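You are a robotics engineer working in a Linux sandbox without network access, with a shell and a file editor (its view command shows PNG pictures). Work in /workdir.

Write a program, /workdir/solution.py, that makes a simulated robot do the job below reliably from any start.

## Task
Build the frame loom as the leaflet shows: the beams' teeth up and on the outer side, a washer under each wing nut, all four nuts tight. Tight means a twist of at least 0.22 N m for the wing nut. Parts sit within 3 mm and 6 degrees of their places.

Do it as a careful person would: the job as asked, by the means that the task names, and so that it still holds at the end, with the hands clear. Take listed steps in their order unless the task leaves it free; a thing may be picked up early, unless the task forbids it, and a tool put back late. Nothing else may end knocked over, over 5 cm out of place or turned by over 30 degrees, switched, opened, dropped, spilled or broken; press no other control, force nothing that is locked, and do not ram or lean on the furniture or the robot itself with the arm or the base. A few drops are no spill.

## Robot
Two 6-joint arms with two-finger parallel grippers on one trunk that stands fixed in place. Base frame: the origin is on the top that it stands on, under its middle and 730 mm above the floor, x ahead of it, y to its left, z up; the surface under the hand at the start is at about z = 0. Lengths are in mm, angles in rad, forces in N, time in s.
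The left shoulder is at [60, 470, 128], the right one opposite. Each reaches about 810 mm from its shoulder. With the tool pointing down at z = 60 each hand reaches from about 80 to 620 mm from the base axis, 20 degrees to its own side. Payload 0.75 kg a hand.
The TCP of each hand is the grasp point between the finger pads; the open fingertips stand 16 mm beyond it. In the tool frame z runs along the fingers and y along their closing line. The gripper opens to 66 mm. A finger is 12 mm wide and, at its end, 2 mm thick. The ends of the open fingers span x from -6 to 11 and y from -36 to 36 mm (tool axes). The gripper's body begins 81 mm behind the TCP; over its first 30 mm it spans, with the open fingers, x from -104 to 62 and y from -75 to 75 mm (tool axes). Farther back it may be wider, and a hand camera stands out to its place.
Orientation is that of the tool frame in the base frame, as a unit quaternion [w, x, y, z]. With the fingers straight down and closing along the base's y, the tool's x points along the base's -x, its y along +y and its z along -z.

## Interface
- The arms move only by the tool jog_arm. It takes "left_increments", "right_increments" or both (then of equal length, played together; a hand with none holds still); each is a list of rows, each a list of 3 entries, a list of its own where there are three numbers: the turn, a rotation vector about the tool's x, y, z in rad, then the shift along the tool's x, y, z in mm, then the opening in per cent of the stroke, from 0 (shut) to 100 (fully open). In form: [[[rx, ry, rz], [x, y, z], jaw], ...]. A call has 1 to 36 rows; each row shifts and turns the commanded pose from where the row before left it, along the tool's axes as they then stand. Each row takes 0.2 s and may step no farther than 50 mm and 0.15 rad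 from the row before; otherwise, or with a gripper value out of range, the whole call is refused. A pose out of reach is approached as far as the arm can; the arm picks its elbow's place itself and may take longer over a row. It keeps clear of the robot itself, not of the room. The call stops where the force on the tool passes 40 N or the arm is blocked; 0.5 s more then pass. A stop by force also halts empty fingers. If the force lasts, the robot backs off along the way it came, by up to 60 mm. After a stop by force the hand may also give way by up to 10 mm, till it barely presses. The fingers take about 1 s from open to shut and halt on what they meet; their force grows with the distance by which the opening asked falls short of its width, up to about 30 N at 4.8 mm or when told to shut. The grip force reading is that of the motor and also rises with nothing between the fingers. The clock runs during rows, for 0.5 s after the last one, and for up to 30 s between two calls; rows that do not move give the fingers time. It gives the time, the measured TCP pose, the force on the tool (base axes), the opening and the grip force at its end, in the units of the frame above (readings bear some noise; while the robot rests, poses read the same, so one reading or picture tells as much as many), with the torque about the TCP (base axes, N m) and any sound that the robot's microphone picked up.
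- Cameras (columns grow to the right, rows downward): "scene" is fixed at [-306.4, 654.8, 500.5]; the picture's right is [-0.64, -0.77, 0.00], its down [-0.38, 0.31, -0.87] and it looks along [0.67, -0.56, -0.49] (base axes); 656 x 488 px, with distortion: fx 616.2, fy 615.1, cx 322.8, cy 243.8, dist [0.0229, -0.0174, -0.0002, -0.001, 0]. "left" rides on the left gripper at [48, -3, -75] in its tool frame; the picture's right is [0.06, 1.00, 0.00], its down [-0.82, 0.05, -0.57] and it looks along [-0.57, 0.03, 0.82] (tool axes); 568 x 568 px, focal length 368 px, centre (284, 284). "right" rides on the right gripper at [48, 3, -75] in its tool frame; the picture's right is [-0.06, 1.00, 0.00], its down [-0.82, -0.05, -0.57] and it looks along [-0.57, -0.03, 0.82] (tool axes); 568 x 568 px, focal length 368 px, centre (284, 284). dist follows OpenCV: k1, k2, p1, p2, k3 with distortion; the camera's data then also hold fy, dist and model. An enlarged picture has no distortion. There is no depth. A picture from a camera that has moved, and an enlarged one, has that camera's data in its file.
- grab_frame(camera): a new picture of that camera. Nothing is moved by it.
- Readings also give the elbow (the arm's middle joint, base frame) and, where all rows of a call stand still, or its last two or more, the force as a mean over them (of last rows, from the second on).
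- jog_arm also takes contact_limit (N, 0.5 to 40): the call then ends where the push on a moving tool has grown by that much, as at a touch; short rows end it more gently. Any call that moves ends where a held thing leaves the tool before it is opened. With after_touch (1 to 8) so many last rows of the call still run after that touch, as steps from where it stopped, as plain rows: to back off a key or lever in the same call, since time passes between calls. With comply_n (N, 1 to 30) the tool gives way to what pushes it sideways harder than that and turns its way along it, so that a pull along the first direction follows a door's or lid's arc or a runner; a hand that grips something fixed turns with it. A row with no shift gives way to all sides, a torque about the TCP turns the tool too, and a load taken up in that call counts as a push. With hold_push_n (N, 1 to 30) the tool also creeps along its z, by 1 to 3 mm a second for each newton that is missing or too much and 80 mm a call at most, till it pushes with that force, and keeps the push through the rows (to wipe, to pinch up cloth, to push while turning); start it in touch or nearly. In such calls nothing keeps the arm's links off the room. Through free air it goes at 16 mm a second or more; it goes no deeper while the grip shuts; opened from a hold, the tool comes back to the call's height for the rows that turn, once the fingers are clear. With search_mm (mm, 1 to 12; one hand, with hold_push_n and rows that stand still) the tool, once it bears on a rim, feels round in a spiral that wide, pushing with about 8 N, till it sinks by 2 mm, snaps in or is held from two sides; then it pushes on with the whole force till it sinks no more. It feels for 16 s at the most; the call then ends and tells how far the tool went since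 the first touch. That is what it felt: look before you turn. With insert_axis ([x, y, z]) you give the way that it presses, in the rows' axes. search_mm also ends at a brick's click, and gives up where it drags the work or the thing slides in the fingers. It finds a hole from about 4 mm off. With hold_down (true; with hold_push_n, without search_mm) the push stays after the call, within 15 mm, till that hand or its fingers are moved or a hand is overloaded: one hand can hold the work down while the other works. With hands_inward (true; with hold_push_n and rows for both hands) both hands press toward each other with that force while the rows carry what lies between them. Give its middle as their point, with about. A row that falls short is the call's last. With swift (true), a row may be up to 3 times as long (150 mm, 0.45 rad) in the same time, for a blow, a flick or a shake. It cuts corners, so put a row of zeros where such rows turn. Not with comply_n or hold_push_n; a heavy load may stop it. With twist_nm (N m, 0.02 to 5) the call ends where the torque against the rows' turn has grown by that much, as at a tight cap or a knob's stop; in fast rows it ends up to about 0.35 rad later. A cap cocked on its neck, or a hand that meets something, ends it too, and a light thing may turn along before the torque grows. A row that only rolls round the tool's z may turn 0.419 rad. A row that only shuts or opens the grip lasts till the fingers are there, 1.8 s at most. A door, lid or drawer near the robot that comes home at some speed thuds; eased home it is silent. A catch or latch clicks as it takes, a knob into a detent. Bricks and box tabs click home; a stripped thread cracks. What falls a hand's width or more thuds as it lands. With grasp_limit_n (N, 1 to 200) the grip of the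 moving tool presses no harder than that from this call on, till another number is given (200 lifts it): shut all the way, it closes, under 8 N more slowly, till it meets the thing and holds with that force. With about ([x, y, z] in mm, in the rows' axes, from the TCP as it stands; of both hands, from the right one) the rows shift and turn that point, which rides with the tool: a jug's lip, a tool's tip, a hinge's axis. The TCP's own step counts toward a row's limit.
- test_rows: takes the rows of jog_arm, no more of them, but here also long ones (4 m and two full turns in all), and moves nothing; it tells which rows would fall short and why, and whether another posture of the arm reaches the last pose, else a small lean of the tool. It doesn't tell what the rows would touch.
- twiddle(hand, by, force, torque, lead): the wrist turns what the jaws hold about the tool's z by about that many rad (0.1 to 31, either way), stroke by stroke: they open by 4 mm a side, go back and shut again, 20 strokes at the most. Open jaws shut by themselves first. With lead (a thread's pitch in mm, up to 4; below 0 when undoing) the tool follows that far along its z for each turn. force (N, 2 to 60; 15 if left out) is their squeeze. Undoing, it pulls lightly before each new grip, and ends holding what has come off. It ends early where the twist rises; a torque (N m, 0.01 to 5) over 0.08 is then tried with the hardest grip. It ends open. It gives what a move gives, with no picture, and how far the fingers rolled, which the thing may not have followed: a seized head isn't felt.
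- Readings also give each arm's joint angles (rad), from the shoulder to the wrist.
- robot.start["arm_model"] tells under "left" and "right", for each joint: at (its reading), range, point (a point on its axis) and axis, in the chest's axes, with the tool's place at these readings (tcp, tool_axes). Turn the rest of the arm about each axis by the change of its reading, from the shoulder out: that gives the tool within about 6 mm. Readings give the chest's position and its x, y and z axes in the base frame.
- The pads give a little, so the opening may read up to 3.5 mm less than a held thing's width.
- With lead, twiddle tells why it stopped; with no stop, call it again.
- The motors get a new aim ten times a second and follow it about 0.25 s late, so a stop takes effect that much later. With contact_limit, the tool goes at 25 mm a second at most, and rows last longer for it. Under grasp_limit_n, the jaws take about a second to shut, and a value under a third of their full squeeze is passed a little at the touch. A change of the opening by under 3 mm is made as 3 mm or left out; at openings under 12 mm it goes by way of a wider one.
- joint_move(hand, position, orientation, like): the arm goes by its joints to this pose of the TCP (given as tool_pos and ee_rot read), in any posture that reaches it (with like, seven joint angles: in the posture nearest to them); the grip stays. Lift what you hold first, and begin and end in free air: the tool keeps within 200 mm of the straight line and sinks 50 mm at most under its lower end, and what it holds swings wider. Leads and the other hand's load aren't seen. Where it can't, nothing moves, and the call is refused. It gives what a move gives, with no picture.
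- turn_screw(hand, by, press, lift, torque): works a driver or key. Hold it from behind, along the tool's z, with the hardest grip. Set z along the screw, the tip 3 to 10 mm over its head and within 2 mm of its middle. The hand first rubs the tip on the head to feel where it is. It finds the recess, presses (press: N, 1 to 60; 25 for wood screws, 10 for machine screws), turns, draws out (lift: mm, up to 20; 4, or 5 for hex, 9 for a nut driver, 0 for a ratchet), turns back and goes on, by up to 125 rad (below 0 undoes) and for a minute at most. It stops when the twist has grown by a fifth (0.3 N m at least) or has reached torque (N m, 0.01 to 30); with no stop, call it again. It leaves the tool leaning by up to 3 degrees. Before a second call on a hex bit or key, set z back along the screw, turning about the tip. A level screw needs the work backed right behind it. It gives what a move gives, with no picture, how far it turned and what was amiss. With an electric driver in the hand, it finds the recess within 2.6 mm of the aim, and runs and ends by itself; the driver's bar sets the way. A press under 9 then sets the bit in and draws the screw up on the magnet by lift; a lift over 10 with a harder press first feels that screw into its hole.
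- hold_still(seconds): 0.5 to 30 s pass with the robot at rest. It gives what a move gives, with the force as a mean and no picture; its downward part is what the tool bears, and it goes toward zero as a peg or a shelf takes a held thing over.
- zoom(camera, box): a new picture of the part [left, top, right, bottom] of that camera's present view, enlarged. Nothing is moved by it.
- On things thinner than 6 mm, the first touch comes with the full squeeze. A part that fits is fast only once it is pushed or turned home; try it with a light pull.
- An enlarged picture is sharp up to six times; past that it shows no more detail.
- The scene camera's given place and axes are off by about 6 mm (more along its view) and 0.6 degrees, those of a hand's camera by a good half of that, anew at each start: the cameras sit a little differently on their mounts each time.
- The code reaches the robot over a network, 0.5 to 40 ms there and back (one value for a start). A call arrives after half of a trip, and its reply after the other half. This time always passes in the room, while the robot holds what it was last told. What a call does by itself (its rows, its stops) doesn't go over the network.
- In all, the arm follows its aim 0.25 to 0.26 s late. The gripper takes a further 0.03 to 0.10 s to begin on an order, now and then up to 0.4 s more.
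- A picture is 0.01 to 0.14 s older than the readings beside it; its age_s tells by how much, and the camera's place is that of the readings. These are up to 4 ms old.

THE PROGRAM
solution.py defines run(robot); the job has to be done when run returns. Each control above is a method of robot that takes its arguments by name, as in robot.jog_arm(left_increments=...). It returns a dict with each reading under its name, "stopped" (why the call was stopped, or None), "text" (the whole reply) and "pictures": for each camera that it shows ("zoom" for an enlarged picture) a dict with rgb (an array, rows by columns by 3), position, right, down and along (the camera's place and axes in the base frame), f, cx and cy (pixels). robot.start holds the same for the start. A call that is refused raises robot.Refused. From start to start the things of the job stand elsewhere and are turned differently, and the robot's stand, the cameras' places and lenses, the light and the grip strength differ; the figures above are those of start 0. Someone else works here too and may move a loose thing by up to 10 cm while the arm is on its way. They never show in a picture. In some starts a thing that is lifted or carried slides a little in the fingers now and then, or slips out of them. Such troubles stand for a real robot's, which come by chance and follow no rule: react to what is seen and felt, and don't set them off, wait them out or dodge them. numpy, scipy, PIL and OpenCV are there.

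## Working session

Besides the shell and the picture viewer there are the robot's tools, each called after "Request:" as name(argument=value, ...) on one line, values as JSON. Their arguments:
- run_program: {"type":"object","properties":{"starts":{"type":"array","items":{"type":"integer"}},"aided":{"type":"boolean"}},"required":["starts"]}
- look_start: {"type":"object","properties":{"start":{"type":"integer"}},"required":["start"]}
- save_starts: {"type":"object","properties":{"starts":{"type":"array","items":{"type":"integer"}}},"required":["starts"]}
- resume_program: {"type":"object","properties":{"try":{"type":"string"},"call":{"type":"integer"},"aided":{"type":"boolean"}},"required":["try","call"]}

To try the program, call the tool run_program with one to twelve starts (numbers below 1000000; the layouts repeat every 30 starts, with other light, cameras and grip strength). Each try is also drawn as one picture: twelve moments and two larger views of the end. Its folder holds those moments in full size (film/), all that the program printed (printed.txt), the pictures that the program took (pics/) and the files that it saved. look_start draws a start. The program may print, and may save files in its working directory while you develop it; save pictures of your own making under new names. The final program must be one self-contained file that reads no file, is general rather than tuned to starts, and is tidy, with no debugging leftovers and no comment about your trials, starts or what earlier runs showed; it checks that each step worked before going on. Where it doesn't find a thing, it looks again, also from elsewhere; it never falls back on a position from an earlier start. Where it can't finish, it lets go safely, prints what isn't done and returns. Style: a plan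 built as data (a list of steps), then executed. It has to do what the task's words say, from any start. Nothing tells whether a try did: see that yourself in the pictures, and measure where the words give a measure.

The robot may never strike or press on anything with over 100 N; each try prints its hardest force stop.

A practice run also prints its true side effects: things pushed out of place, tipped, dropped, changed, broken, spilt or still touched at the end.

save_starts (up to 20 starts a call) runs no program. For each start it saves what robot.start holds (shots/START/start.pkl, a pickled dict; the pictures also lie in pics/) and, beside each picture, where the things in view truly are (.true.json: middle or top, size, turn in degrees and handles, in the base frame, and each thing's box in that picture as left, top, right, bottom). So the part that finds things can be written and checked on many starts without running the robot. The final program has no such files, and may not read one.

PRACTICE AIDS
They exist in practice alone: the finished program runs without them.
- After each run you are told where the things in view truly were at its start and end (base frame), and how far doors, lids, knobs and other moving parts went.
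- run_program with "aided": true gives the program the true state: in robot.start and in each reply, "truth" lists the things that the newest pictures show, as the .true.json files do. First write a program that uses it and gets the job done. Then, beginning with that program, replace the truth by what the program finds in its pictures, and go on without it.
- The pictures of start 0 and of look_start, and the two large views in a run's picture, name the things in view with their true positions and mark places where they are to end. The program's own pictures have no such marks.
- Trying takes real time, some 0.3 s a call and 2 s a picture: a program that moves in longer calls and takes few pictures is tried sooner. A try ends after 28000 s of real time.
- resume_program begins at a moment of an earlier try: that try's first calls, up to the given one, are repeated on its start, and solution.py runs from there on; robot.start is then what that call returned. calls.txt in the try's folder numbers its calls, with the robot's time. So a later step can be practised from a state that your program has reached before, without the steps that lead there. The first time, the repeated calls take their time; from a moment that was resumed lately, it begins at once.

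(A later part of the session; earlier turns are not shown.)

```bash
cd /workdir; cat src/50_bench.py src/80_plan.py
```

```text
# ---------------------------------------------------------------- what lies on the bench

FLOOR = (90, -330), (610, 520)
BEARERS = BOARD, FRAME, WARP_BEAM, BLOCK


class Thing:
    """A thing whose pose is kept relative to its parent: the table (None), a hand or the frame."""

    def __init__(self, kind, T):
        self.kind, self.shape, self.parent, self.local = kind, kind.shape, None, T
        self.lost, self.fell, self.propped, self.tried, self.missed_at = False, False, False, Counter(), []

    @property
    def T(self):
        return self.local if self.parent is None else self.parent.T @ self.local

    @property
    def middle(self):
        return apply(self.T, self.shape.middle)

    @property
    def upright(self):
        return self.T[2, 2] > 0.8

    @property
    def known(self):
        return not (self.lost or getattr(self.parent, 'lost', False))

    def attach(self, parent, T):
        self.parent, self.local = parent, T if parent is None else inv(parent.T) @ T

    def bears(self, point):
        """Whether the point lies on one of the thing's ridges."""
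        (x, y, z), (out, half, height) = apply(inv(self.T), point), RIDGES[self.kind]
        return bool(self.upright and abs(abs(x) - out) < 9 and abs(y) < half + 5 and abs(z - height - 1) < 4)

    def footprints(self):
        return [outline_of(apply(self.T, points))
                for points in (self.shape.corners if self.kind is STAND else [self.shape.tips])]


def outline_of(points, rim=0.0):
    """The convex outline of the points on the table, with a rim."""
    around = rim * np.array([rot_z(a)[0, :2] for a in np.arange(8) * np.pi / 4])
    return cv2.convexHull((points[:, None, :2] + around).reshape(-1, 2).astype(np.float32))[:, 0]


def levelled(T):
    return flat(T[0, 3], T[1, 3], yaw_of(T))


def squared(T):
    """The orientation of T, turned the least so that its steepest axis is plumb."""
    steepest = T[:3, np.argmax(abs(T[2, :3]))]
    axis = np.cross(steepest * np.sign(steepest[2]), EZ)
    return rot(unit(axis) * np.arcsin(norm(axis))) @ T[:3, :3]


def turned_like(T, other):
    """T, turned about the vertical to lie as much like the other pose as it can."""
    M = other[:3, :3] @ T[:3, :3].T
    return nudge(T, np.eye(6)[5] * np.arctan2(M[1, 0] - M[0, 1], M[0, 0] + M[1, 1]))


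def faced_up(T):
    """The pose of the same washer, with its axis upward and its y level."""
    axis = T[:3, 2] * np.sign(T[2, 2])
    R = rot_z(np.arctan2(axis[1], axis[0])) @ rot_y(np.arccos(min(1, axis[2])))
    return pose(R, apply(T, WASHER.shape.middle)) @ shift(*-WASHER.shape.middle)


def settled(shape, T):
    return grounded(shape, pose(squared(T), T[:3, 3]))


class Bench:
    """Finds the things and keeps track of them."""

    def __init__(self):
        self.things, self.sights = [Thing(STAND, np.eye(4))], []

    def all(self, kind):
        return [thing for thing in self.things if thing.kind is kind]

    def missing(self, kind):
        return kind.count - sum(not thing.lost for thing in self.all(kind))

    def blockers(self, but):
        return [(thing.shape, thing.T) for thing in self.things if thing is not but and thing.known]

    def floor_plan(self, skip, reserved):
        """A function that tells how far points are from the things, the reserved outlines and the border."""
        corner, free = np.array(FLOOR[0]), np.zeros(np.ptp(FLOOR, axis=0)[::-1] // 2, np.uint8)
        free[1:-1, 1:-1] = 1
        for outline in [o for thing in self.things if thing is not skip for o in thing.footprints()] + list(reserved):
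            cv2.fillConvexPoly(free, ((outline - corner) / 2).round().astype(np.int32), 0)
        distances = 2 * cv2.distanceTransform(free, cv2.DIST_L2, 5)

        def spare(points):
            i = np.clip((points[..., :2] - corner) / 2, 0, np.array(free.shape[::-1]) - 1).round().astype(int)
            return distances[i[..., 1], i[..., 0]]

        return spare

    def clearance(self, shape, T, skip=(), most=15.0):
        """How near the shape at T comes to the things, up to most."""
        centre, skin = apply(T, shape.middle), None
        for thing in self.things:
            if thing in skip or norm(thing.middle - centre) > shape.size + thing.shape.size + most:
                continue
            to_thing = inv(thing.T) @ T
            most = thing.shape.distance(apply(to_thing, shape.skin), most)
            most = shape.distance(apply(inv(to_thing), thing.shape.skin), max(most, 0)) if most > 0 else most
            if most <= 0:
                break
        return most

    def unexplained(self, view, but=None, through=(BOARD,)):
        free = ~view.blocked
        for thing in self.things:
            if thing is not but and thing.known and thing.kind not in through:
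                free &= ~view.cover(thing.shape, thing.T, 4 if thing.shape.size > 150 else 2)
        return free

    def featureless(self, view):
        """The pixels at which no edge and no small part of a known thing is to be seen."""
        edges = np.zeros(view.blocked.shape, np.uint8)
        for shape, T in self.blockers(None):
            at, depth = view.pixels(apply(T, shape.X))
            columns, rows = at[(depth > 15) & (abs(at - view.c) < view.c).all(1)].round().astype(int).T
            edges[rows, columns] = 1
        width = int(6 * view.f / view.T[2, 3]) | 1
        return self.unexplained(view, through=BEARERS) & (cv2.dilate(edges, np.ones((width, width))) == 0)

    def level_at(self, kind, view, pixel):
        """The height at which a thing lies that shows at this pixel."""
        levels = [0.0]
        for thing in self.things:
            if kind.shape.size < 50 and thing.known and thing.upright and thing.kind in BEARERS and thing.kind is not kind:
                for corners in thing.shape.corners:
                    top = apply(thing.T, corners)
                    point = view.ground(pixel, top[:, 2].max() + kind.shape.middle[2])
                    if np.ptp(corners, axis=0)[:2].min() > 19 and cv2.pointPolygonTest(outline_of(top), point[:2], False) > 0:
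                        levels.append(top[:, 2].max())
            if kind is WASHER and thing.known and thing.kind in RIDGES:
                height = RIDGES[thing.kind][2]
                levels += [height] * thing.bears(view.ground(pixel, height + 1))
        return max(levels)

    def can_lie(self, shape, T):
        """Whether a thing at T would be borne by something, and be within nothing."""
        things = [thing for thing in self.things if thing.known]
        sunk = min([lowest(shape, T)] + [thing.shape.distance(apply(inv(thing.T) @ T, shape.skin), 0) for thing in things])
        return sunk > -4.5 and min(lowest(shape, T), self.clearance(shape, T, set(self.things) - set(things), 5)) < 4.5

    def detect(self, view, kind, spread, free, blockers=(), fallen=False):
        """Fits of the kind to the patches of its colour; what has fallen may lie aslant and on top of things."""
        free, fits, rests = free.copy(), [], kind.rests + kind.tumbles * fallen
        for _, point in patches(view, kind, free, 0)[:kind.count + 3]:
            if any(kind.shape.distance(apply(inv(f.T), [point]), 8) < 8 for f in fits):
                continue
            pixel = view.pixels(point)[0]
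            level, reach, tries = self.level_at(kind, view, pixel), kind.shape.size / 10 + 1, []
            heights = {level} | ({0, 18, 36} if kind.shape.size > 30 else set()) if fallen else ()
            for odds, z, loose, mm in [(1, level, spread, reach)] + [(0.8, z, kind.propped, reach + 4) for z in heights]:
                for T in match(view, kind, rests, view.ground(pixel, z + kind.shape.middle[2]), free, z):
                    f = Fit(kind.shape, T, loose(T), [view], mm, blockers)
                    f.propped = odds < 1
                    if not fallen or self.can_lie(kind.shape, f.T):
                        tries.append((odds * f.merit, f))
            for _, f in sorted(tries, key=lambda way: -way[0])[:1]:
                f.shows, f.fill = filling(view, kind, f.T, free)
                TRACE.append((kind.name, f.share, f.shows, f.fill, f.count, apply(f.T, kind.shape.middle), view, f.T, f.firm))
                if f.share > 0.5 and f.firm > 0.35 and f.count > 13 and f.shows > 0.45 and f.fill > 0.55:
                    fits.append(f)
                    free &= ~view.cover(kind.shape, f.T, 2)
        return fits

    def detect_washer(self, view, point):
        """The fit, if there is one, of a washer that lies in any way near the point in an enlarged picture."""
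        shape, pixel, free, tries = WASHER.shape, view.pixels(point)[0], ~view.blocked, []
        for other in self.all(WASHER):
            if other.known and norm(other.middle - point) < 70:
                free &= ~view.cover(shape, Fit(shape, other.T, spread_of(3, 1, 1, 1), [view], 5).T, 0.7)
        level = self.level_at(WASHER, view, pixel)
        leaning = [rot_z(rad(yaw)) @ rot_y(rad(tilt)) for tilt in (25, 50, 70, 90) for yaw in range(0, 360, 20)]
        ways = [(1, [np.eye(3)], z, spread_of(3, 0.03, 0.3, 0.01), 1) for z in {0, level}]
        for odds, attitudes, z, spread, most in ways + [(0.7, leaning, level + 7, WASHER.propped(None), 5)]:
            for T in match_edges(view, shape, [pose(R, view.ground(pixel, z)) for R in attitudes], free)[:most]:
                f = Fit(shape, T, spread, [view], 2, self.blockers(None))
                f.T, f.propped = faced_up(f.T), odds < 1
                TRACE.append(('washer', f.share, f.firm, f.count, f.T, f.propped, self.can_lie(shape, f.T), view, f))
                if f.share > 0.6 and f.firm > 0.5 and f.count > 60 and self.can_lie(shape, f.T) and not self.taken(WASHER, f.T):
                    tries.append((odds * f.merit, f))
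        return [f for _, f in sorted(tries, key=lambda way: -way[0])[:1]]

    def sight_fingers(self, arm, views):
        """In the mean of many pictures the fingers stand out against an even ground."""
        mean = sum(view.rgb.astype(np.float32) for view in views) / len(views)
        view = View(dict(rgb=mean, f=views[0].f, cx=views[0].c[0] + 0.5, cy=views[0].c[1] + 0.5), arm.grey)
        view.q, view.opening = views[0].q, views[0].opening
        arm.place(view).blocked[:] = False
        spread = spread_about(view.tool, view.T[:3, 3], 4, 0.4)
        f = Fit(hand_shape(view.opening, False, 0.5), view.tool, spread, [view], 8)
        TRACE.append(('finger', f.share))
        if f.share > 0.7:
            self.sights.append(Sight(arm, view, None, f.T, spread_of(0.1, 0.15, 0.5, 0.5)))
            calibrate(self.sights)
            arm.calibrated = True

    def sight_marks(self, arm, view, kinds):
        """Calibrates the arm further on those big things of which there is only one."""
        def spread(T):
            return spread_about(T, view.T[:3, 3], 8, 4)

        for kind in kinds:
            arm.place(view)
            known = self.all(kind)
            settled = len({id(sight.q) for sight in self.sights if sight.arm is arm and sight.thing}) > 2
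            fits = [Fit(kind.shape, thing.T, spread(thing.T), [view], 14) for thing in known]
            fits = [f for f in fits if f.share > 0.6 and f.count > 60]
            if not fits and not (known and settled):
                fits = self.detect(view, kind, spread, self.unexplained(view, *known))
            for f in fits[:1]:
                thing = known[0] if known else Thing(kind, levelled(f.T))
                if abs(wrap(yaw_of(f.T) - yaw_of(thing.T))) > np.pi / 2:
                    f.T = f.T @ flat(0, 0, np.pi)
                if norm(gap(f.T, thing.T) / [90, 90, 90, 0.3, 0.3, 0.3]) < 1:
                    floor = spread_about(f.T, view.T[:3, 3], *((0.15, 0.03) if kind is FRAME else (0.4, 0.1)))
                    self.things += [] if known else [thing]
                    self.sights.append(Sight(arm, view, thing, f.T, f.covariance + floor))
                    calibrate(self.sights)
        view.cache.clear()

    def find_leaflet(self, views):
        """The leaflet's foot is a long border between the table and what looks white from everywhere."""
        cells = np.stack(np.meshgrid(np.arange(250, 850, 5.0), np.arange(-450, 600, 5.0), 0), -1)[:, :, 0]
        white, looks = 0, 0.5
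        for view in views:
            at = view.pixels(cells)[0].astype(np.float32)
            free = (~view.blocked).astype(np.float32)
            white = white + cv2.remap(view.likeness(PAPER) * free, at, None, cv2.INTER_LINEAR)
            looks = looks + cv2.remap(free, at, None, cv2.INTER_LINEAR)
            view.cache.clear()
        x, y = np.meshgrid(np.arange(-20, 21) * 5.0, np.arange(-52, 53) * 5.0)
        peaks = []
        for yaw in rad(np.arange(-16, 17, 2)):
            deep, wide = x * np.cos(yaw) + y * np.sin(yaw), abs(y * np.cos(yaw) - x * np.sin(yaw))
            stencil = 2 * ((deep > 0) & (deep < 25) & (wide < 210)) - ((abs(deep) < 25) & (wide < 245))
            score = cv2.matchTemplate((white / looks).astype(np.float32), stencil.astype(np.float32), cv2.TM_CCORR)
            _, best, _, (i, j) = cv2.minMaxLoc(score)
            peaks.append((best / (stencil > 0).sum(), flat(*cells[j + 52, i + 20, :2], yaw)))
        best, T = max(peaks, key=lambda peak: peak[0])
        if best > 0.15:
            foot = apply(T, np.linspace(-210 * EY, 210 * EY, 15))
            views = sorted(views, key=lambda view: (abs(view.pixels(foot)[0] - view.c) > view.c).any(1).sum())[:10]
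            f = Fit(LEAFLET.shape, T, spread_of(15, 1, 0.3, 3), views, 15, self.blockers(None))
            self.things.append(Thing(LEAFLET, f.T if f.share > 0.5 else T))
            for view in views:
                view.cache.clear()

    def taken(self, kind, T):
        """Whether a thing of the kind is known to be about there."""
        return any(thing.known and norm(thing.middle - apply(T, kind.shape.middle)) < 10 for thing in self.all(kind))

    def admit(self, kind, f):
        """Takes the fit for a thing that is missing, unless such a thing was twice not found there."""
        misses = [T for thing in self.all(kind) for T in thing.missed_at if norm(gap(T, f.T)[:3]) < 5]
        if len(misses) >= 2 or not self.missing(kind) or self.taken(kind, f.T):
            return
        if len(self.all(kind)) < kind.count:
            self.things.append(Thing(kind, f.T))
            return
        lost = [thing for thing in self.all(kind) if thing.lost]
        thing = min(lost, key=lambda thing: norm(thing.T[:3, 3] - f.T[:3, 3]))
        note('found', thing, f.T, f.share, f.firm, int(f.count), f.propped, gap(thing.T, f.T)[:3], truth_of(thing, f.T))
        if kind is FRAME:
            f.T = levelled(f.T) @ flat(0, 0, np.pi * (f.T[:3, 0] @ thing.T[:3, 0] < 0))
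        thing.attach(None, f.T)
        thing.lost, thing.fell, thing.propped = False, True, f.propped

    def gather(self, views, through=(BOARD,)):
        """Adds the things that are missing and show in these pictures, also on top of the kinds in through."""
        for kind, view in product(KINDS, views):
            fallen = bool(kind.grips) and kind is not FRAME and any(thing.lost for thing in self.all(kind))
            if self.missing(kind) and not (fallen and kind is WASHER):
                free = self.unexplained(view, through=[other for other in through if other is not kind])
                fits = self.detect(view, kind, kind.spread, free, self.blockers(None), fallen)
                for f in sorted(fits, key=lambda f: -f.firm):
                    self.admit(kind, f)
                view.cache.clear()
        for board in self.all(BOARD):
            if sum(apply(inv(board.T), washer.middle)[0] for washer in self.all(WASHER) if self.perch(washer) is board) > 0:
                board.local = board.local @ flat(0, 0, np.pi)

    def perch(self, thing):
        """The thing on whose ridge this one lies, if it is a washer."""
        if thing.kind is WASHER and thing.parent is None:
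            return next((base for base in self.things if base.kind in RIDGES and base.bears(thing.middle)), None)
        return None

    def doubt(self, view):
        """Marks the loose things as lost that ought to show in this picture and do not."""
        for thing in self.things:
            if thing.kind in KINDS and thing.known and thing.parent is None:
                free = self.unexplained(view, thing)
                shows, fill = filling(view, thing.kind, thing.T, free)
                if shows > 0.5 and fill < 0.65:
                    f = Fit(thing.shape, thing.T, thing.kind.spread(thing.T), [view], 8, self.blockers(thing))
                    thing.lost = f.share < 0.4
                    note('doubt', thing, shows, fill, f.share)


TRACE = __import__("collections").deque(maxlen=0)


# ---------------------------------------------------------------- the plan

TRIES = 20


def plan(job):
    """The leaflet's steps, as (what is to be done, action, arguments)."""
    near, every = np.sign(job.frame.T[1, 0]), range(0, 360, 30)
    beams = [Seat(WARP_BEAM, 130 * end, 0, RAIL, [90 - 90 * end], BOLT_TOP - RAIL) for end in (near, -near)]
    washers = [Seat(WASHER, x, y, BEAM_TOP, every, BOLT_TOP - BEAM_TOP) for x, y in BOLTS]
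    nuts = [Seat(NUT, x, y, BEAM_TOP + 1.6, every, BOLT_TOP - BEAM_TOP - 1.6) for x, y in BOLTS]
    stick = Seat(STICK, -60, 0, RAIL, [0, 180], PEG_TOP - RAIL)
    blocks = [Seat(BLOCK, 25, y, RAIL, [0, 180], PEG_TOP - RAIL) for y in (-85, 85)]
    bar = Seat(BAR, 25, 0, RAIL + 20, [0, 180], 16, blocks)
    return [('first warp beam', job.mount, beams[:1]),
            ('frame within reach', job.draw_frame, []),
            ('second warp beam', job.mount, beams[1:]),
            *[('washer %d' % (i + 1), job.mount, [seat]) for i, seat in enumerate(washers)],
            *[('wing nut %d' % (i + 1), job.tighten, [seat]) for i, seat in enumerate(nuts)],
            ('lease stick', job.mount, [stick]),
            *[('heddle block %d' % (i + 1), job.mount, [seat]) for i, seat in enumerate(blocks)],
            ('heddle bar', job.mount, [bar])]


def attempt(job, name, action, arguments):
    """Does one step, setting things right and trying anew where it fails; tells whether it got done."""
    for tried in range(TRIES):
        try:
            if tried:
                job.recover()
            action(*arguments)
            return True
        except Exception as trouble:
            print('%s: %s' % (name, trouble))
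            note('TROUBLE', name, trouble, '' if isinstance(trouble, (Trouble, Stopped)) else __import__('traceback').format_exc())
    return False


def run(robot):
    job = Loom(robot)
    undone = ['finding the frame']
    if attempt(job, 'looking round', job.survey, []):
        steps = plan(job)
        while steps and attempt(job, *steps[0]):
            steps.pop(0)
        undone = [name for name, _, _ in steps]
    attempt(job, 'freeing the hands', job.recover, [])
    attempt(job, 'drawing back', job.retire, [])
    print('Not done: ' + ', '.join(undone) if undone else 'The loom is built.')
```

```bash
cd /workdir; cat src/60_hands.py
```

```text
# ---------------------------------------------------------------- reaching and looking

# x, y (mirrored for the right arm), z; heading, pitch and roll of the hand in degrees
HIGH_STATIONS = [(326, 133, 361, 155, 30, 0), (433, 257, 311, -155, 35, 0), (326, 377, 341, -155, 30, 0),
                 (189, 205, 312, -155, 25, 0), (176, 109, 295, 90, 15, 0), (337, 220, 325, 0, 0, 0)]
LOW_STATIONS = [(390, 190, 205, -55, 5, 10), (340, 150, 205, 60, 0, -10), (300, 230, 140, 0, -15, 0),
                (290, 110, 160, 40, 15, 15), (320, 140, 150, -25, -5, -18), (410, 240, 125, 70, 10, 0),
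                (410, 230, 125, -75, 10, 0), (250, 130, 125, 20, -20, 0)]
PARKED = (260, 470, 230, 0, 0, 0)


class Trouble(Exception):
    """Something did not go as planned; the step looks again and tries anew."""


def pointing(p, yaw, pitch=0.0, roll=0.0):
    """A pose of the tool with the fingers down; at yaw 0 its camera is on the robot's side."""
    return pose(rot_z(yaw) @ np.diag([-1.0, 1, -1]) @ rot_y(pitch) @ rot_x(roll), p)


def heading(arm, point):
    return np.arctan2(point[1] - arm.shoulder[1, 3], point[0] - arm.shoulder[0, 3])


def station(arm, x, y, z, yaw, pitch, roll):
    side = 1 if arm.side == 'left' else -1
    return pointing((x, side * y, z), heading(arm, (x, side * y)) + side * rad(yaw), rad(pitch), side * rad(roll))


def strain(arm, *poses):
    """How awkward the worst of the poses is for the arm; infinite out of reach."""
    worst = 0.0
    for q in map(arm.solve, poses):
        if q is None or q[4] < 0.3 or q[2] < 0.6 or abs(q[5]) > 2.9:
            return np.inf
        forearm = apply(arm.shoulder, np.linspace(*(chain(q)[i][:3, 3] for i in (2, 4)), 8))
        if norm(forearm[:, :2], axis=1).min() < 85:
            return np.inf
        worst = max(worst, 4 * max(0, 1.1 - q[2]) + max(0, abs(q[5]) - 2.2) + 2 * max(0, 0.7 - q[4]) + 0.5 * abs(q[3]))
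    return worst


class Eyes(Bench):
    """Takes the two hands and their cameras round among the things."""

    def __init__(self, robot):
        super().__init__()
        self.robot = robot
        self.left, self.right = self.arms = Arm(robot, 'left'), Arm(robot, 'right')

    def room(self, arm, T, jaw, most):
        """How near the hand at T, and what it holds, come to the other things."""
        most = self.clearance(hand_shape(round(jaw)), T, [arm.held], most)
        return self.clearance(arm.held.shape, T @ arm.held.local, [arm.held], most) if arm.held else most

    def over(self, arm, T, height):
        """Joint angles for T lifted till all of the hand is at this height, and drawn in if need be."""
        low = min([lowest(hand_shape(STROKE), T)] + ([lowest(arm.held.shape, T @ arm.held.local)] if arm.held else []))
        inward = -rot_z(heading(arm, T[:3, 3])) @ EX
        for back in range(0, 200, 15):
            q = arm.solve(shift(*(back * inward + max(0, height - low) * EZ)) @ T, 0.3)
            if q is not None and q[2] > 0.55:
                return q
        return None

    def travel(self, arm, T, jaw=None):
        """Takes the hand to T, over whatever lies between; the other hand makes way first."""
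        if norm(T[:2, 3] - station(arm, *PARKED)[:2, 3]) > 1:
            self.park(self.left if arm is self.right else self.right)
        goal = arm.solve(T)
        widest, routes = max(arm.opening, jaw or 0), []
        middle = [station(arm, 320, 240, 20, 0, 0, 0)]
        for height, via in ((30, []), (62, []), (85, []), (110, []), (85, middle), (140, []), (140, middle), (220, middle)):
            stops = [arm.q] + [self.over(arm, P, height) for P in (arm.T, *via, T)] + [goal]
            if all(q is not None for q in stops):
                way = [arm.tool_at(q) for a, b in zip(stops[1:], stops[2:-1]) for q in joint_steps(a, b, 20)]
                room = min(min(self.room(arm, P, widest, 14), lowest(hand_shape(STROKE), P)) for P in way)
                routes.append((room, stops))
                if room >= 14:
                    break
        room, stops = max(routes, key=lambda route: route[0], default=(-np.inf, None))
        note('travel', arm.side, T, 'room', room, len(routes))
        if room <= 0 and room < self.room(arm, arm.T, widest, 2) - 2:
            raise Trouble('there is no free way to a place')
        for a, b in zip(stops, stops[1:]):
            if abs(a - b).max() > 0.004:
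                arm.swing(b, jaw=jaw if a is not stops[0] else None)
        if jaw is not None and arm.jaw != jaw:
            arm.grip(jaw)

    def park(self, arm):
        if norm(arm.T[:2, 3] - station(arm, *PARKED)[:2, 3]) > 60:
            self.travel(arm, station(arm, *PARKED))

    def survey(self):
        """Calibrates both arms on the things while looking round, and finds all the things."""
        views = []
        for arm in self.arms:
            arm.jump(arm.solve(station(arm, *PARKED)))
        for arm, marks in zip(self.arms, ((FRAME, STICK, BAR), (BOARD, FRAME, STICK))):
            own = []
            for stop in HIGH_STATIONS + LOW_STATIONS:
                arm.swing(arm.solve(station(arm, *stop)), jaw=STROKE)
                arm.rest()
                own.append(arm.look())
            arm.swing(arm.solve(station(arm, *PARKED)))
            self.sight_fingers(arm, own)
            for view in own:
                self.sight_marks(arm, view, marks)
            views += [(arm, view) for view in own]
        views = [arm.place(view) for arm, view in views]
        if not self.all(LEAFLET):
            self.find_leaflet(views)
        self.gather(views)
        if self.missing(FRAME):
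            raise Trouble('the frame is not to be found')

    def lookouts(self, point):
        """Poses from which a camera sees the table round the point, then those that take in all of it."""
        near = []
        for arm, yaw in product(self.arms, range(-150, 151, 50)):
            T = pointing((0, 0, 0), heading(arm, point) + rad(yaw), rad(20))
            T = shift(point[0], point[1]) @ T @ arm.mount @ shift(z=-270) @ inv(arm.mount)
            if strain(arm, T) < 1.5 and self.room(arm, T, STROKE, 30) >= 30:
                near.append((strain(arm, T) + abs(yaw) / 200, arm, T))
        near = [way[1:] for way in sorted(near, key=lambda way: way[0])]
        return near[:5:2] + [(arm, station(arm, *stop)) for stops in (HIGH_STATIONS, LOW_STATIONS)
                             for arm in self.arms for stop in stops]

    def review(self, arm):
        """Brings what is known up to date with a picture from where the hand is."""
        arm.rest()
        view = arm.look()
        self.doubt(view)
        self.gather([view])
        self.gather([view], BEARERS)
        if self.missing(WASHER):
            self.pry(arm, view)

    def pry(self, arm, view):
        """Enlarges the specks in the view: a washer that has fallen may look as dull as the table, or stand on edge."""
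        def odds(speck):
            point = view.ground(speck[1], 10)
            return speck[0] * on_bench(point) / (1 + min([norm(point - p) for p in lasts] + [300]) / 80)

        lasts = [washer.middle for washer in self.all(WASHER) if washer.lost]
        for speck in sorted(specks(view, self.featureless(view)), key=odds, reverse=True)[:5]:
            if self.missing(WASHER) and odds(speck) > 0:
                point = view.ground(speck[1], 10)
                for f in self.detect_washer(arm.look([point], 24), point):
                    self.admit(WASHER, f)

    def search(self, kind):
        """Looks round till all things of the kind are known."""
        lost = [thing for thing in self.all(kind) if thing.lost]
        lookouts = self.lookouts(lost[0].middle if lost else (300, 0))
        first = len(lost[0].missed_at) % 3 if lost else 0
        for arm, T in lookouts[first:] + lookouts[:first]:
            if not self.missing(kind):
                return
            if not arm.held:
                self.travel(arm, T, STROKE)
                self.review(arm)
        for thing in lost:
            thing.tried['search'] += thing.lost

    def inspect(self, things):
        """Looks at each of the things anew, from near by."""
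        for thing in things:
            arm, T = self.lookouts(thing.middle)[thing.tried[None] % 3]
            thing.tried[None] += 1
            self.travel(arm, T, STROKE)
            self.locate(arm, thing)

    def fit(self, thing, view, guesses, spread, mm):
        """Corrects the thing's pose by a picture; tells whether it was there."""
        f = best_fit(thing.shape, guesses, spread, view, mm, self.blockers(thing))
        note('fit', view, thing, f)
        if f.share < 0.55 or f.firm < (0.15 if thing.kind is FRAME else 0.35) or f.count < 30:
            return False
        thing.attach(thing.parent, f.T)
        return True

    def locate(self, arm, thing):
        """Measures a thing that lies under the hand."""
        kind, was = thing.kind, thing.T
        up, tilt = (4, 6) if thing.propped else {WASHER: (0.1, 0.3), NUT: (0.3, 4)}.get(kind, (1, 0.3))
        spread = spread_of(4, up, tilt, 0.01 if kind is WASHER and not thing.propped else 5)
        arm.rest()
        view, guesses = arm.look(apply(was, thing.shape.tips), 10), [was]
        if kind is NUT:
            level = self.level_at(kind, view, view.pixels(thing.middle)[0])
            rests, free = kind.rests + kind.tumbles * thing.fell, self.unexplained(view, thing, BEARERS)
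            guesses = match(view, kind, rests, thing.middle, free, level) or guesses
            guesses += [was] * thing.propped
        if not self.fit(thing, view, guesses, spread, 5):
            thing.lost = True
            thing.missed_at.append(was)
            self.review(arm)
            raise Trouble('the %s is not where it was' % kind.name)
        if kind is NUT and thing.T[:3, 0] @ was[:3, 0] < 0:
            thing.local = thing.local @ flat(0, 0, np.pi)
        if thing.T[2, 2] > np.cos(rad(8)) and not thing.propped:
            thing.local = pose(squared(thing.T), thing.T[:3, 3])
        if norm(gap(was, thing.T) / [20, 20, 20, 0.45, 0.45, 0.45]) > 1:
            thing.fell = True
            raise Trouble('the %s does not lie as it seemed to' % kind.name)

    def locate_held(self, arm):
        """Measures how the thing lies in the fingers, in which it may have slid; tells whether it was made out."""
        thing, axes = arm.held, np.kron(np.eye(2), arm.T[:3, :3])
        deep, roll, spin = {WASHER: (0.15, 1, 0.01), NUT: (2, 3, 5), BLOCK: (2, 0.5, 1)}.get(thing.kind, (2, 0.1, 1))
        tight = axes @ np.diag(np.r_[2, 0.4, deep, rad([roll, 4, spin])] ** 2) @ axes.T
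        loose = axes @ np.diag(np.r_[8, 0.6, 4, rad([2 + roll, 15, 2 * spin])] ** 2) @ axes.T

        def glance(rim):
            return arm.look(apply(thing.T, thing.shape.tips), rim)

        if not self.fit(thing, glance(3), [thing.T], tight, 3.5):
            view, was = glance(20), thing.T
            slid = [nudge(was, axes @ np.r_[x, 0, 0, 0, rad(pitch), 0]) for x in (0, -8, 8) for pitch in (0, -20, 20)]
            if thing.kind is NUT:
                pad = apply(inv(was) @ arm.T, PAD[:3, 3])
                slid += [was @ shift(*pad) @ flat(0, 0, rad(turn)) @ shift(*-pad) for turn in (-36, -18, 18, 36)]
            thing.attach(arm, best_fit(thing.shape, slid, loose, view, 9).T)
            if not self.fit(thing, glance(3), [thing.T], loose, 3.5):
                thing.attach(arm, was)
                return False
        note('in hand', thing.local)
        return True


# ---------------------------------------------------------------- picking up and putting down

HOVER = 45.0
RELAY = np.array([270.0, 0, 0])


class Hold:
    """A way to take a thing: the arm, one of its kind's grips, which way round, and the hand's pitch."""

    def __init__(self, arm, thing, grip, sense, pitch, perched=False):
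        self.arm, self.thing, self.grip, self.sense, self.pitch, self.perched = arm, thing, grip, sense, pitch, perched
        self.key, self.jaw = (arm, grip, sense, np.sign(pitch)), grip.width + 14
        T = self.T
        self.cost = strain(arm, T, shift(z=HOVER) @ T) + abs(pitch) * 1.2
        self.rank = self.cost + 0.5 * grip.use + abs(grip.point[1]) / 150 + thing.tried[self.key]
        if thing.kind is WASHER:
            self.rank += 3 * abs(thing.T[2, :3] @ grip.axis)
        if thing.kind is NUT and not thing.upright:
            touches = apply(thing.T, grip.point + np.outer((-0.5, 0.5), grip.width * grip.axis))
            self.rank += 0.25 * max(0, lowest(thing.shape, thing.T) + 8 - touches[:, 2].min())

    @property
    def press(self):
        """How far the fingertips aim below the ground, to be sure of a washer that lies flat."""
        return 2.6 * (self.thing.kind is WASHER and not self.perched)

    @property
    def T(self):
        thing, place = self.thing, self.thing.T
        across = unit(self.sense * place[:3, :3] @ self.grip.axis * [1, 1, thing.kind is not NUT])
        down = unit(across * across[2] - EZ)
        R = np.c_[np.cross(across, down), across, down] @ rot_y(self.pitch)
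        T = pose(R, apply(place, self.grip.point)) @ inv(self.grip.pad)
        sunk = lowest(thing.shape, place) - lowest(hand_shape(self.grip.width + 4, False), T)
        if thing.kind is WASHER:
            return shift(z=(sunk - self.press) * (not self.perched)) @ T
        return shift(z=sunk + 1 if thing.kind is NUT and not thing.upright else max(0, sunk + 1)) @ T

    @property
    def local(self):
        return inv(self.T) @ self.thing.T


class Hands(Eyes):
    """Carries things from place to place."""

    def holds(self, arms, thing, use, pitches=(0,)):
        """The ways in which the arms reach the thing; the easy ones, and those not yet tried, first."""
        up, base = thing.T[2, :3], self.perch(thing)
        grips = [grip for grip in thing.kind.grips
                 if use in (grip.use, MOVING) and abs(up @ grip.axis) < 0.72 and up[0] * grip.point[0] > -6]
        if base:
            thing.local, grips = pose(base.T[:3, :3], thing.T[:3, 3]), grips[:1]
        ways = [Hold(arm, thing, grip, sense, rad(pitch), bool(base))
                for grip, arm, sense, pitch in product(grips, arms, (1, -1), pitches)]
        return sorted((hold for hold in ways if hold.cost < np.inf), key=lambda hold: hold.rank)

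    def admits(self, T, jaw, width, skip):
        """Whether there is room for the hand to come down to T and shut there."""
        hand = hand_shape(round(jaw))
        return apply(T, hand.tips)[hand.tips[:, 2] < -60, 2].min() > 8 and all(
            self.clearance(shape, shift(z=up) @ T, skip, 3) > 1.5
            for shape, up in ((hand, 2), (hand_shape(width), 2), (hand, 20), (hand, HOVER)))

    def fits_in(self, hold, skip=()):
        """Whether there is room for the hold, with the fingers opened a little less if need be."""
        for spare in (14, 9, 6):
            hold.jaw = hold.grip.width + spare
            if self.admits(shift(z=hold.press) @ hold.T, hold.jaw, hold.grip.width, [hold.thing, *skip]):
                return True
        return False

    def lower(self, arm, T, last=(6, 2, 0)):
        """Comes down on T in shorter and shorter steps, each of which corrects the one before."""
        arm.line(shift(z=13) @ T, 15)
        for up in last:
            arm.creep(shift(z=up) @ T, TIP)

    def align(self, arm, T, last, points, aside, up=np.inf):
        """Comes down on T, anew while these points of the hand end too far aside, or too high or low."""
        for tried in range(4):
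            if tried:
                arm.line(shift(z=21) @ T, 10)
            self.lower(arm, T, last)
            miss = apply(arm.T, points) - apply(T, points) - last[-1] * EZ
            note('ALIGN', norm(miss[:, :2], axis=1).max(), miss[:, 2].mean())
            if norm(miss[:, :2], axis=1).max() < aside and abs(miss[:, 2].mean()) < up:
                break

    def pick(self, hold):
        arm, thing, width = hold.arm, hold.thing, hold.grip.width
        thing.tried[hold.key] += 1
        self.travel(arm, shift(z=HOVER) @ hold.T, min(STROKE, width + 30))
        self.locate(arm, thing)
        if strain(arm, hold.T) == np.inf or not self.fits_in(hold):
            raise Trouble('there is no room to take the %s' % thing.kind.name)
        arm.line(shift(z=27) @ hold.T, jaw=hold.jaw)
        self.align(arm, hold.T, (6, 2, 0), [TIP], 2.5, 1.5 if hold.perched else np.inf)
        note('grip error', inv(hold.T) @ arm.T)
        arm.grip(0)
        note('opening', arm.opening, width)
        if not width - 4.5 < arm.opening < width + 1.5:
            arm.grip(hold.jaw)
            arm.line(shift(z=HOVER) @ arm.T)
            thing.lost = thing.propped
            raise Trouble('the fingers missed the %s' % thing.kind.name)
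        local = inv(arm.T) @ thing.T
        point, across = apply(local, hold.grip.point), local[:3, :3] @ hold.grip.axis
        turn = np.cross(across, EY) * np.sign(across[1]) * (thing.kind is not NUT)
        thing.parent, thing.local = arm, pose(rot(turn), point * [1, 0, 1]) @ shift(*-point) @ local
        arm.held, arm.width, thing.propped, thing.missed_at = thing, arm.opening, False, []

    def release(self, arm, parent=None, spare=12):
        thing, arm.held = arm.held, None
        thing.attach(parent, thing.T)
        arm.settle()
        arm.grip(min(STROKE, arm.opening + spare))
        if abs(arm.T[2, 1]) > 0.55:
            arm.line(arm.T @ shift(z=-25), 8)
        arm.line(shift(z=HOVER) @ arm.T, 20)

    def put(self, arm, place, base=None):
        """Sets what the hand holds down at this pose, on the table or on base."""
        thing = arm.held
        self.travel(arm, shift(z=22) @ place @ inv(thing.local))
        arm.rest()
        self.locate_held(arm)
        if base:
            on_base = inv(base.T) @ place
            self.locate(arm, base)
            place = base.T @ on_base
            self.align(arm, place @ inv(thing.local), (6, 2, -0.5), [TIP], 1.1, 1.8)
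        else:
            T = turned_like(place, thing.T) @ inv(thing.local)
            self.lower(arm, shift(z=max(0, -lowest(hand_shape(round(arm.width)), T)) - 1.2) @ T, (4, 0))
        self.release(arm)
        thing.attach(None, place if base else settled(thing.shape, thing.T))

    def carry(self, hold, place):
        """Picks the thing up and sets it down at this pose, but for a turn that it takes in the fingers."""
        hand = place @ inv(hold.local)
        self.pick(hold)
        self.put(hold.arm, turned_like(place, hand @ hold.thing.local))

    def berths(self, thing, attitude, near, reserved):
        """Free places for the thing in this attitude, at any yaw; those near the point and with much room first."""
        spare, shape = self.floor_plan(thing, reserved), thing.shape
        cells = np.stack(np.meshgrid(*[np.arange(*span, 12.0) for span in np.transpose(FLOOR)], 0), -1).reshape(-1, 3)
        cells = cells[spare(cells) > 20]
        places = []
        for turn in range(-180, 180, 30):
            rest = grounded(shape, pose(rot_z(rad(turn)) @ attitude) @ shift(*-shape.middle))
            room = spare(cells[:, None] + apply(rest, shape.skin[::len(shape.skin) // 60 + 1])).min(1)
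            cost = norm((cells - near)[:, :2], axis=1) + 3 * np.maximum(0, 28 - room) + abs(turn) / 6
            places += [(cost[i], cells[i], rest) for i in np.nonzero(room > 13)[0]]
        for _, cell, rest in sorted(places, key=lambda place: place[0])[:900]:
            yield shift(*cell) @ rest

    def berth(self, arm, thing, local, width, attitude, near, wanted, reserved=()):
        """The best of the berths at which the arm can set the thing down, held so, and which is wanted."""
        for place in self.berths(thing, attitude, near, reserved):
            T = place @ inv(local)
            if strain(arm, T, shift(z=HOVER) @ T) < 1.2:
                if wanted(Thing(thing.kind, settled(thing.shape, place))) and self.admits(T, width + 12, width, [thing]):
                    return place
        return None

    def move(self, thing, near, wanted, reserved=(), attitude=None):
        """Takes the thing to a berth near the point; tells whether there was a way."""
        attitude = squared(thing.T) if attitude is None else attitude
        for hold in self.holds(self.arms, thing, MOVING, (0, -20, 20, -36, 36)):
            if hold.cost < 3.5 and self.fits_in(hold):
                place = self.berth(hold.arm, thing, hold.local, hold.grip.width, attitude, near, wanted, reserved)
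                if place is not None:
                    note('MOVE', thing, hold.arm.side, thing.middle, '->', place)
                    self.carry(hold, place)
                    return True
        return False

    def slants(self, thing, skip=()):
        """Holds of a thing on its side by which it can be stood up, each with the attitude that it then gets."""
        ways = self.holds(self.arms, thing, TURNING, (-36, -29, 29, 36))
        for hold in sorted(ways, key=lambda hold: hold.rank - abs(hold.pitch) * 3):
            R = (pointing((0, 0, 0), 0) @ hold.local)[:3, :3]
            R = rot(unit(np.cross(R[:, 2], EZ)) * min(np.arccos(R[2, 2]), rad(38))) @ R
            if hold.cost < 2.2 and R[2, 2] > np.cos(rad(26 if thing.kind is NUT else 20)) and self.fits_in(hold, skip):
                yield hold, R

    def stand_up(self, thing, near, wanted):
        """Sets a thing that lies on its side upright near the point; tells whether there was a way."""
        for hold, attitude in self.slants(thing):
            place = self.berth(hold.arm, thing, hold.local, hold.grip.width, attitude, near, wanted)
            if place is not None:
                note('STAND', thing, hold.arm.side, deg(hold.pitch), deg(np.arccos(attitude[2, 2])), 'grip', thing.kind.grips.index(hold.grip), apply(thing.T, hold.grip.point), '->', place)
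                self.carry(hold, place)
                return True
        return False

    def roll_over(self, thing, near):
        """Sets a tumbled thing on an edge from which it falls nearer to upright; tells whether there was a way."""
        thing.lost = self.move(thing, near, lambda _: True, attitude=thing.kind.brink(thing.T))
        return thing.lost

    def ways_out(self, thing):
        """Shifts by which the thing slides freely to where it can be taken, short ones first, and where it ends."""
        def room(step, up):
            return self.clearance(thing.shape, shift(*step + up * EZ) @ thing.T, [thing], 2)

        least = room(np.zeros(3), 2) - 0.7
        for far, angle in product((20, 35, 50, 70), range(0, 360, 30)):
            step = far * rot_z(rad(angle + 13 * thing.tried[None]))[:, 0]
            if all(room(step * part, 2) > least for part in np.linspace(0, 1, far // 4)):
                there = Thing(thing.kind, shift(*step) @ thing.T)
                if room(step, -2) > 0:
                    there.local = settled(thing.shape, there.T)
                if any(self.fits_in(hold, [thing]) for hold in self.holds(self.arms, there, MOVING) if hold.cost < 1.5):
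                    yield step, there.T

    def drag(self, thing):
        """Draws a thing out of a tight place, with shut fingers on top of it; tells whether there was a way."""
        def touch(R, aside):
            T = pose(R, apply(thing.T, thing.kind.grips[0].point) + aside + 20 * EZ) @ shift(*-TIP)
            while thing.shape.distance(apply(inv(thing.T) @ T, tips), 1) > 0.2 and apply(T, TIP)[2] > 0:
                T = shift(z=-0.3) @ T
            return T

        tips = np.array([(x, y, 16) for x in np.linspace(-1.9, 8.2, 7) for y in (-3, 3)])
        for step, end in islice(self.ways_out(thing), 8):
            for pitch, aside, arm, yaw in product((0, -20, 20), (0, 4.5), self.arms, range(0, 360, 30)):
                R = pointing((0, 0, 0), heading(arm, thing.middle) + rad(yaw), rad(pitch))[:3, :3]
                if strain(arm, *(pose(R, thing.middle + s) for s in (0, step, HOVER * EZ))) < 1.2:
                    T = touch(R, aside * unit(step))
                    if all(self.admits(shift(*step * part) @ T, 5, 5, [thing]) for part in (0, 0.3, 0.6, 1)):
                        note('DRAG', thing, arm.side, thing.middle, step)
                        self.travel(arm, shift(z=HOVER) @ T, 50)
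                        self.locate(arm, thing)
                        T = shift(z=-2.5) @ touch(R, aside * unit(step))
                        arm.grip(5)
                        self.lower(arm, T)
                        arm.line(shift(*step) @ T, 4, learn=False)
                        arm.line(shift(z=HOVER) @ arm.T, 20)
                        thing.local = end
                        return True
        return False

    def set_aside(self, arm, near):
        thing = arm.held
        for attitude in squared(thing.T), (pointing((0, 0, 0), 0) @ thing.local)[:3, :3]:
            place = self.berth(arm, thing, thing.local, round(arm.width), attitude, near, lambda _: True)
            if place is not None:
                return self.put(arm, place)
        raise Trouble('there is no room to set the %s down' % thing.kind.name)

    def empty(self, arm):
        """Lifts the hand clear after a mishap, and sets down what it may still hold."""
        thing = arm.held
        arm.settle()
        if thing and (thing.kind is FRAME or abs(arm.opening - arm.width) > 5):
            thing.attach(None, grounded(thing.shape, thing.T))
            arm.held, thing.lost = None, True
        if not arm.held:
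            arm.grip(np.clip(arm.opening + 12, 26, STROKE))
        above = self.over(arm, arm.T, min(lowest(hand_shape(STROKE), arm.T) + 40, 75))
        arm.swing(arm.q - 0.15 * np.eye(6)[1] if above is None else above, 15)
        if arm.held:
            self.set_aside(arm, thing.middle)
```

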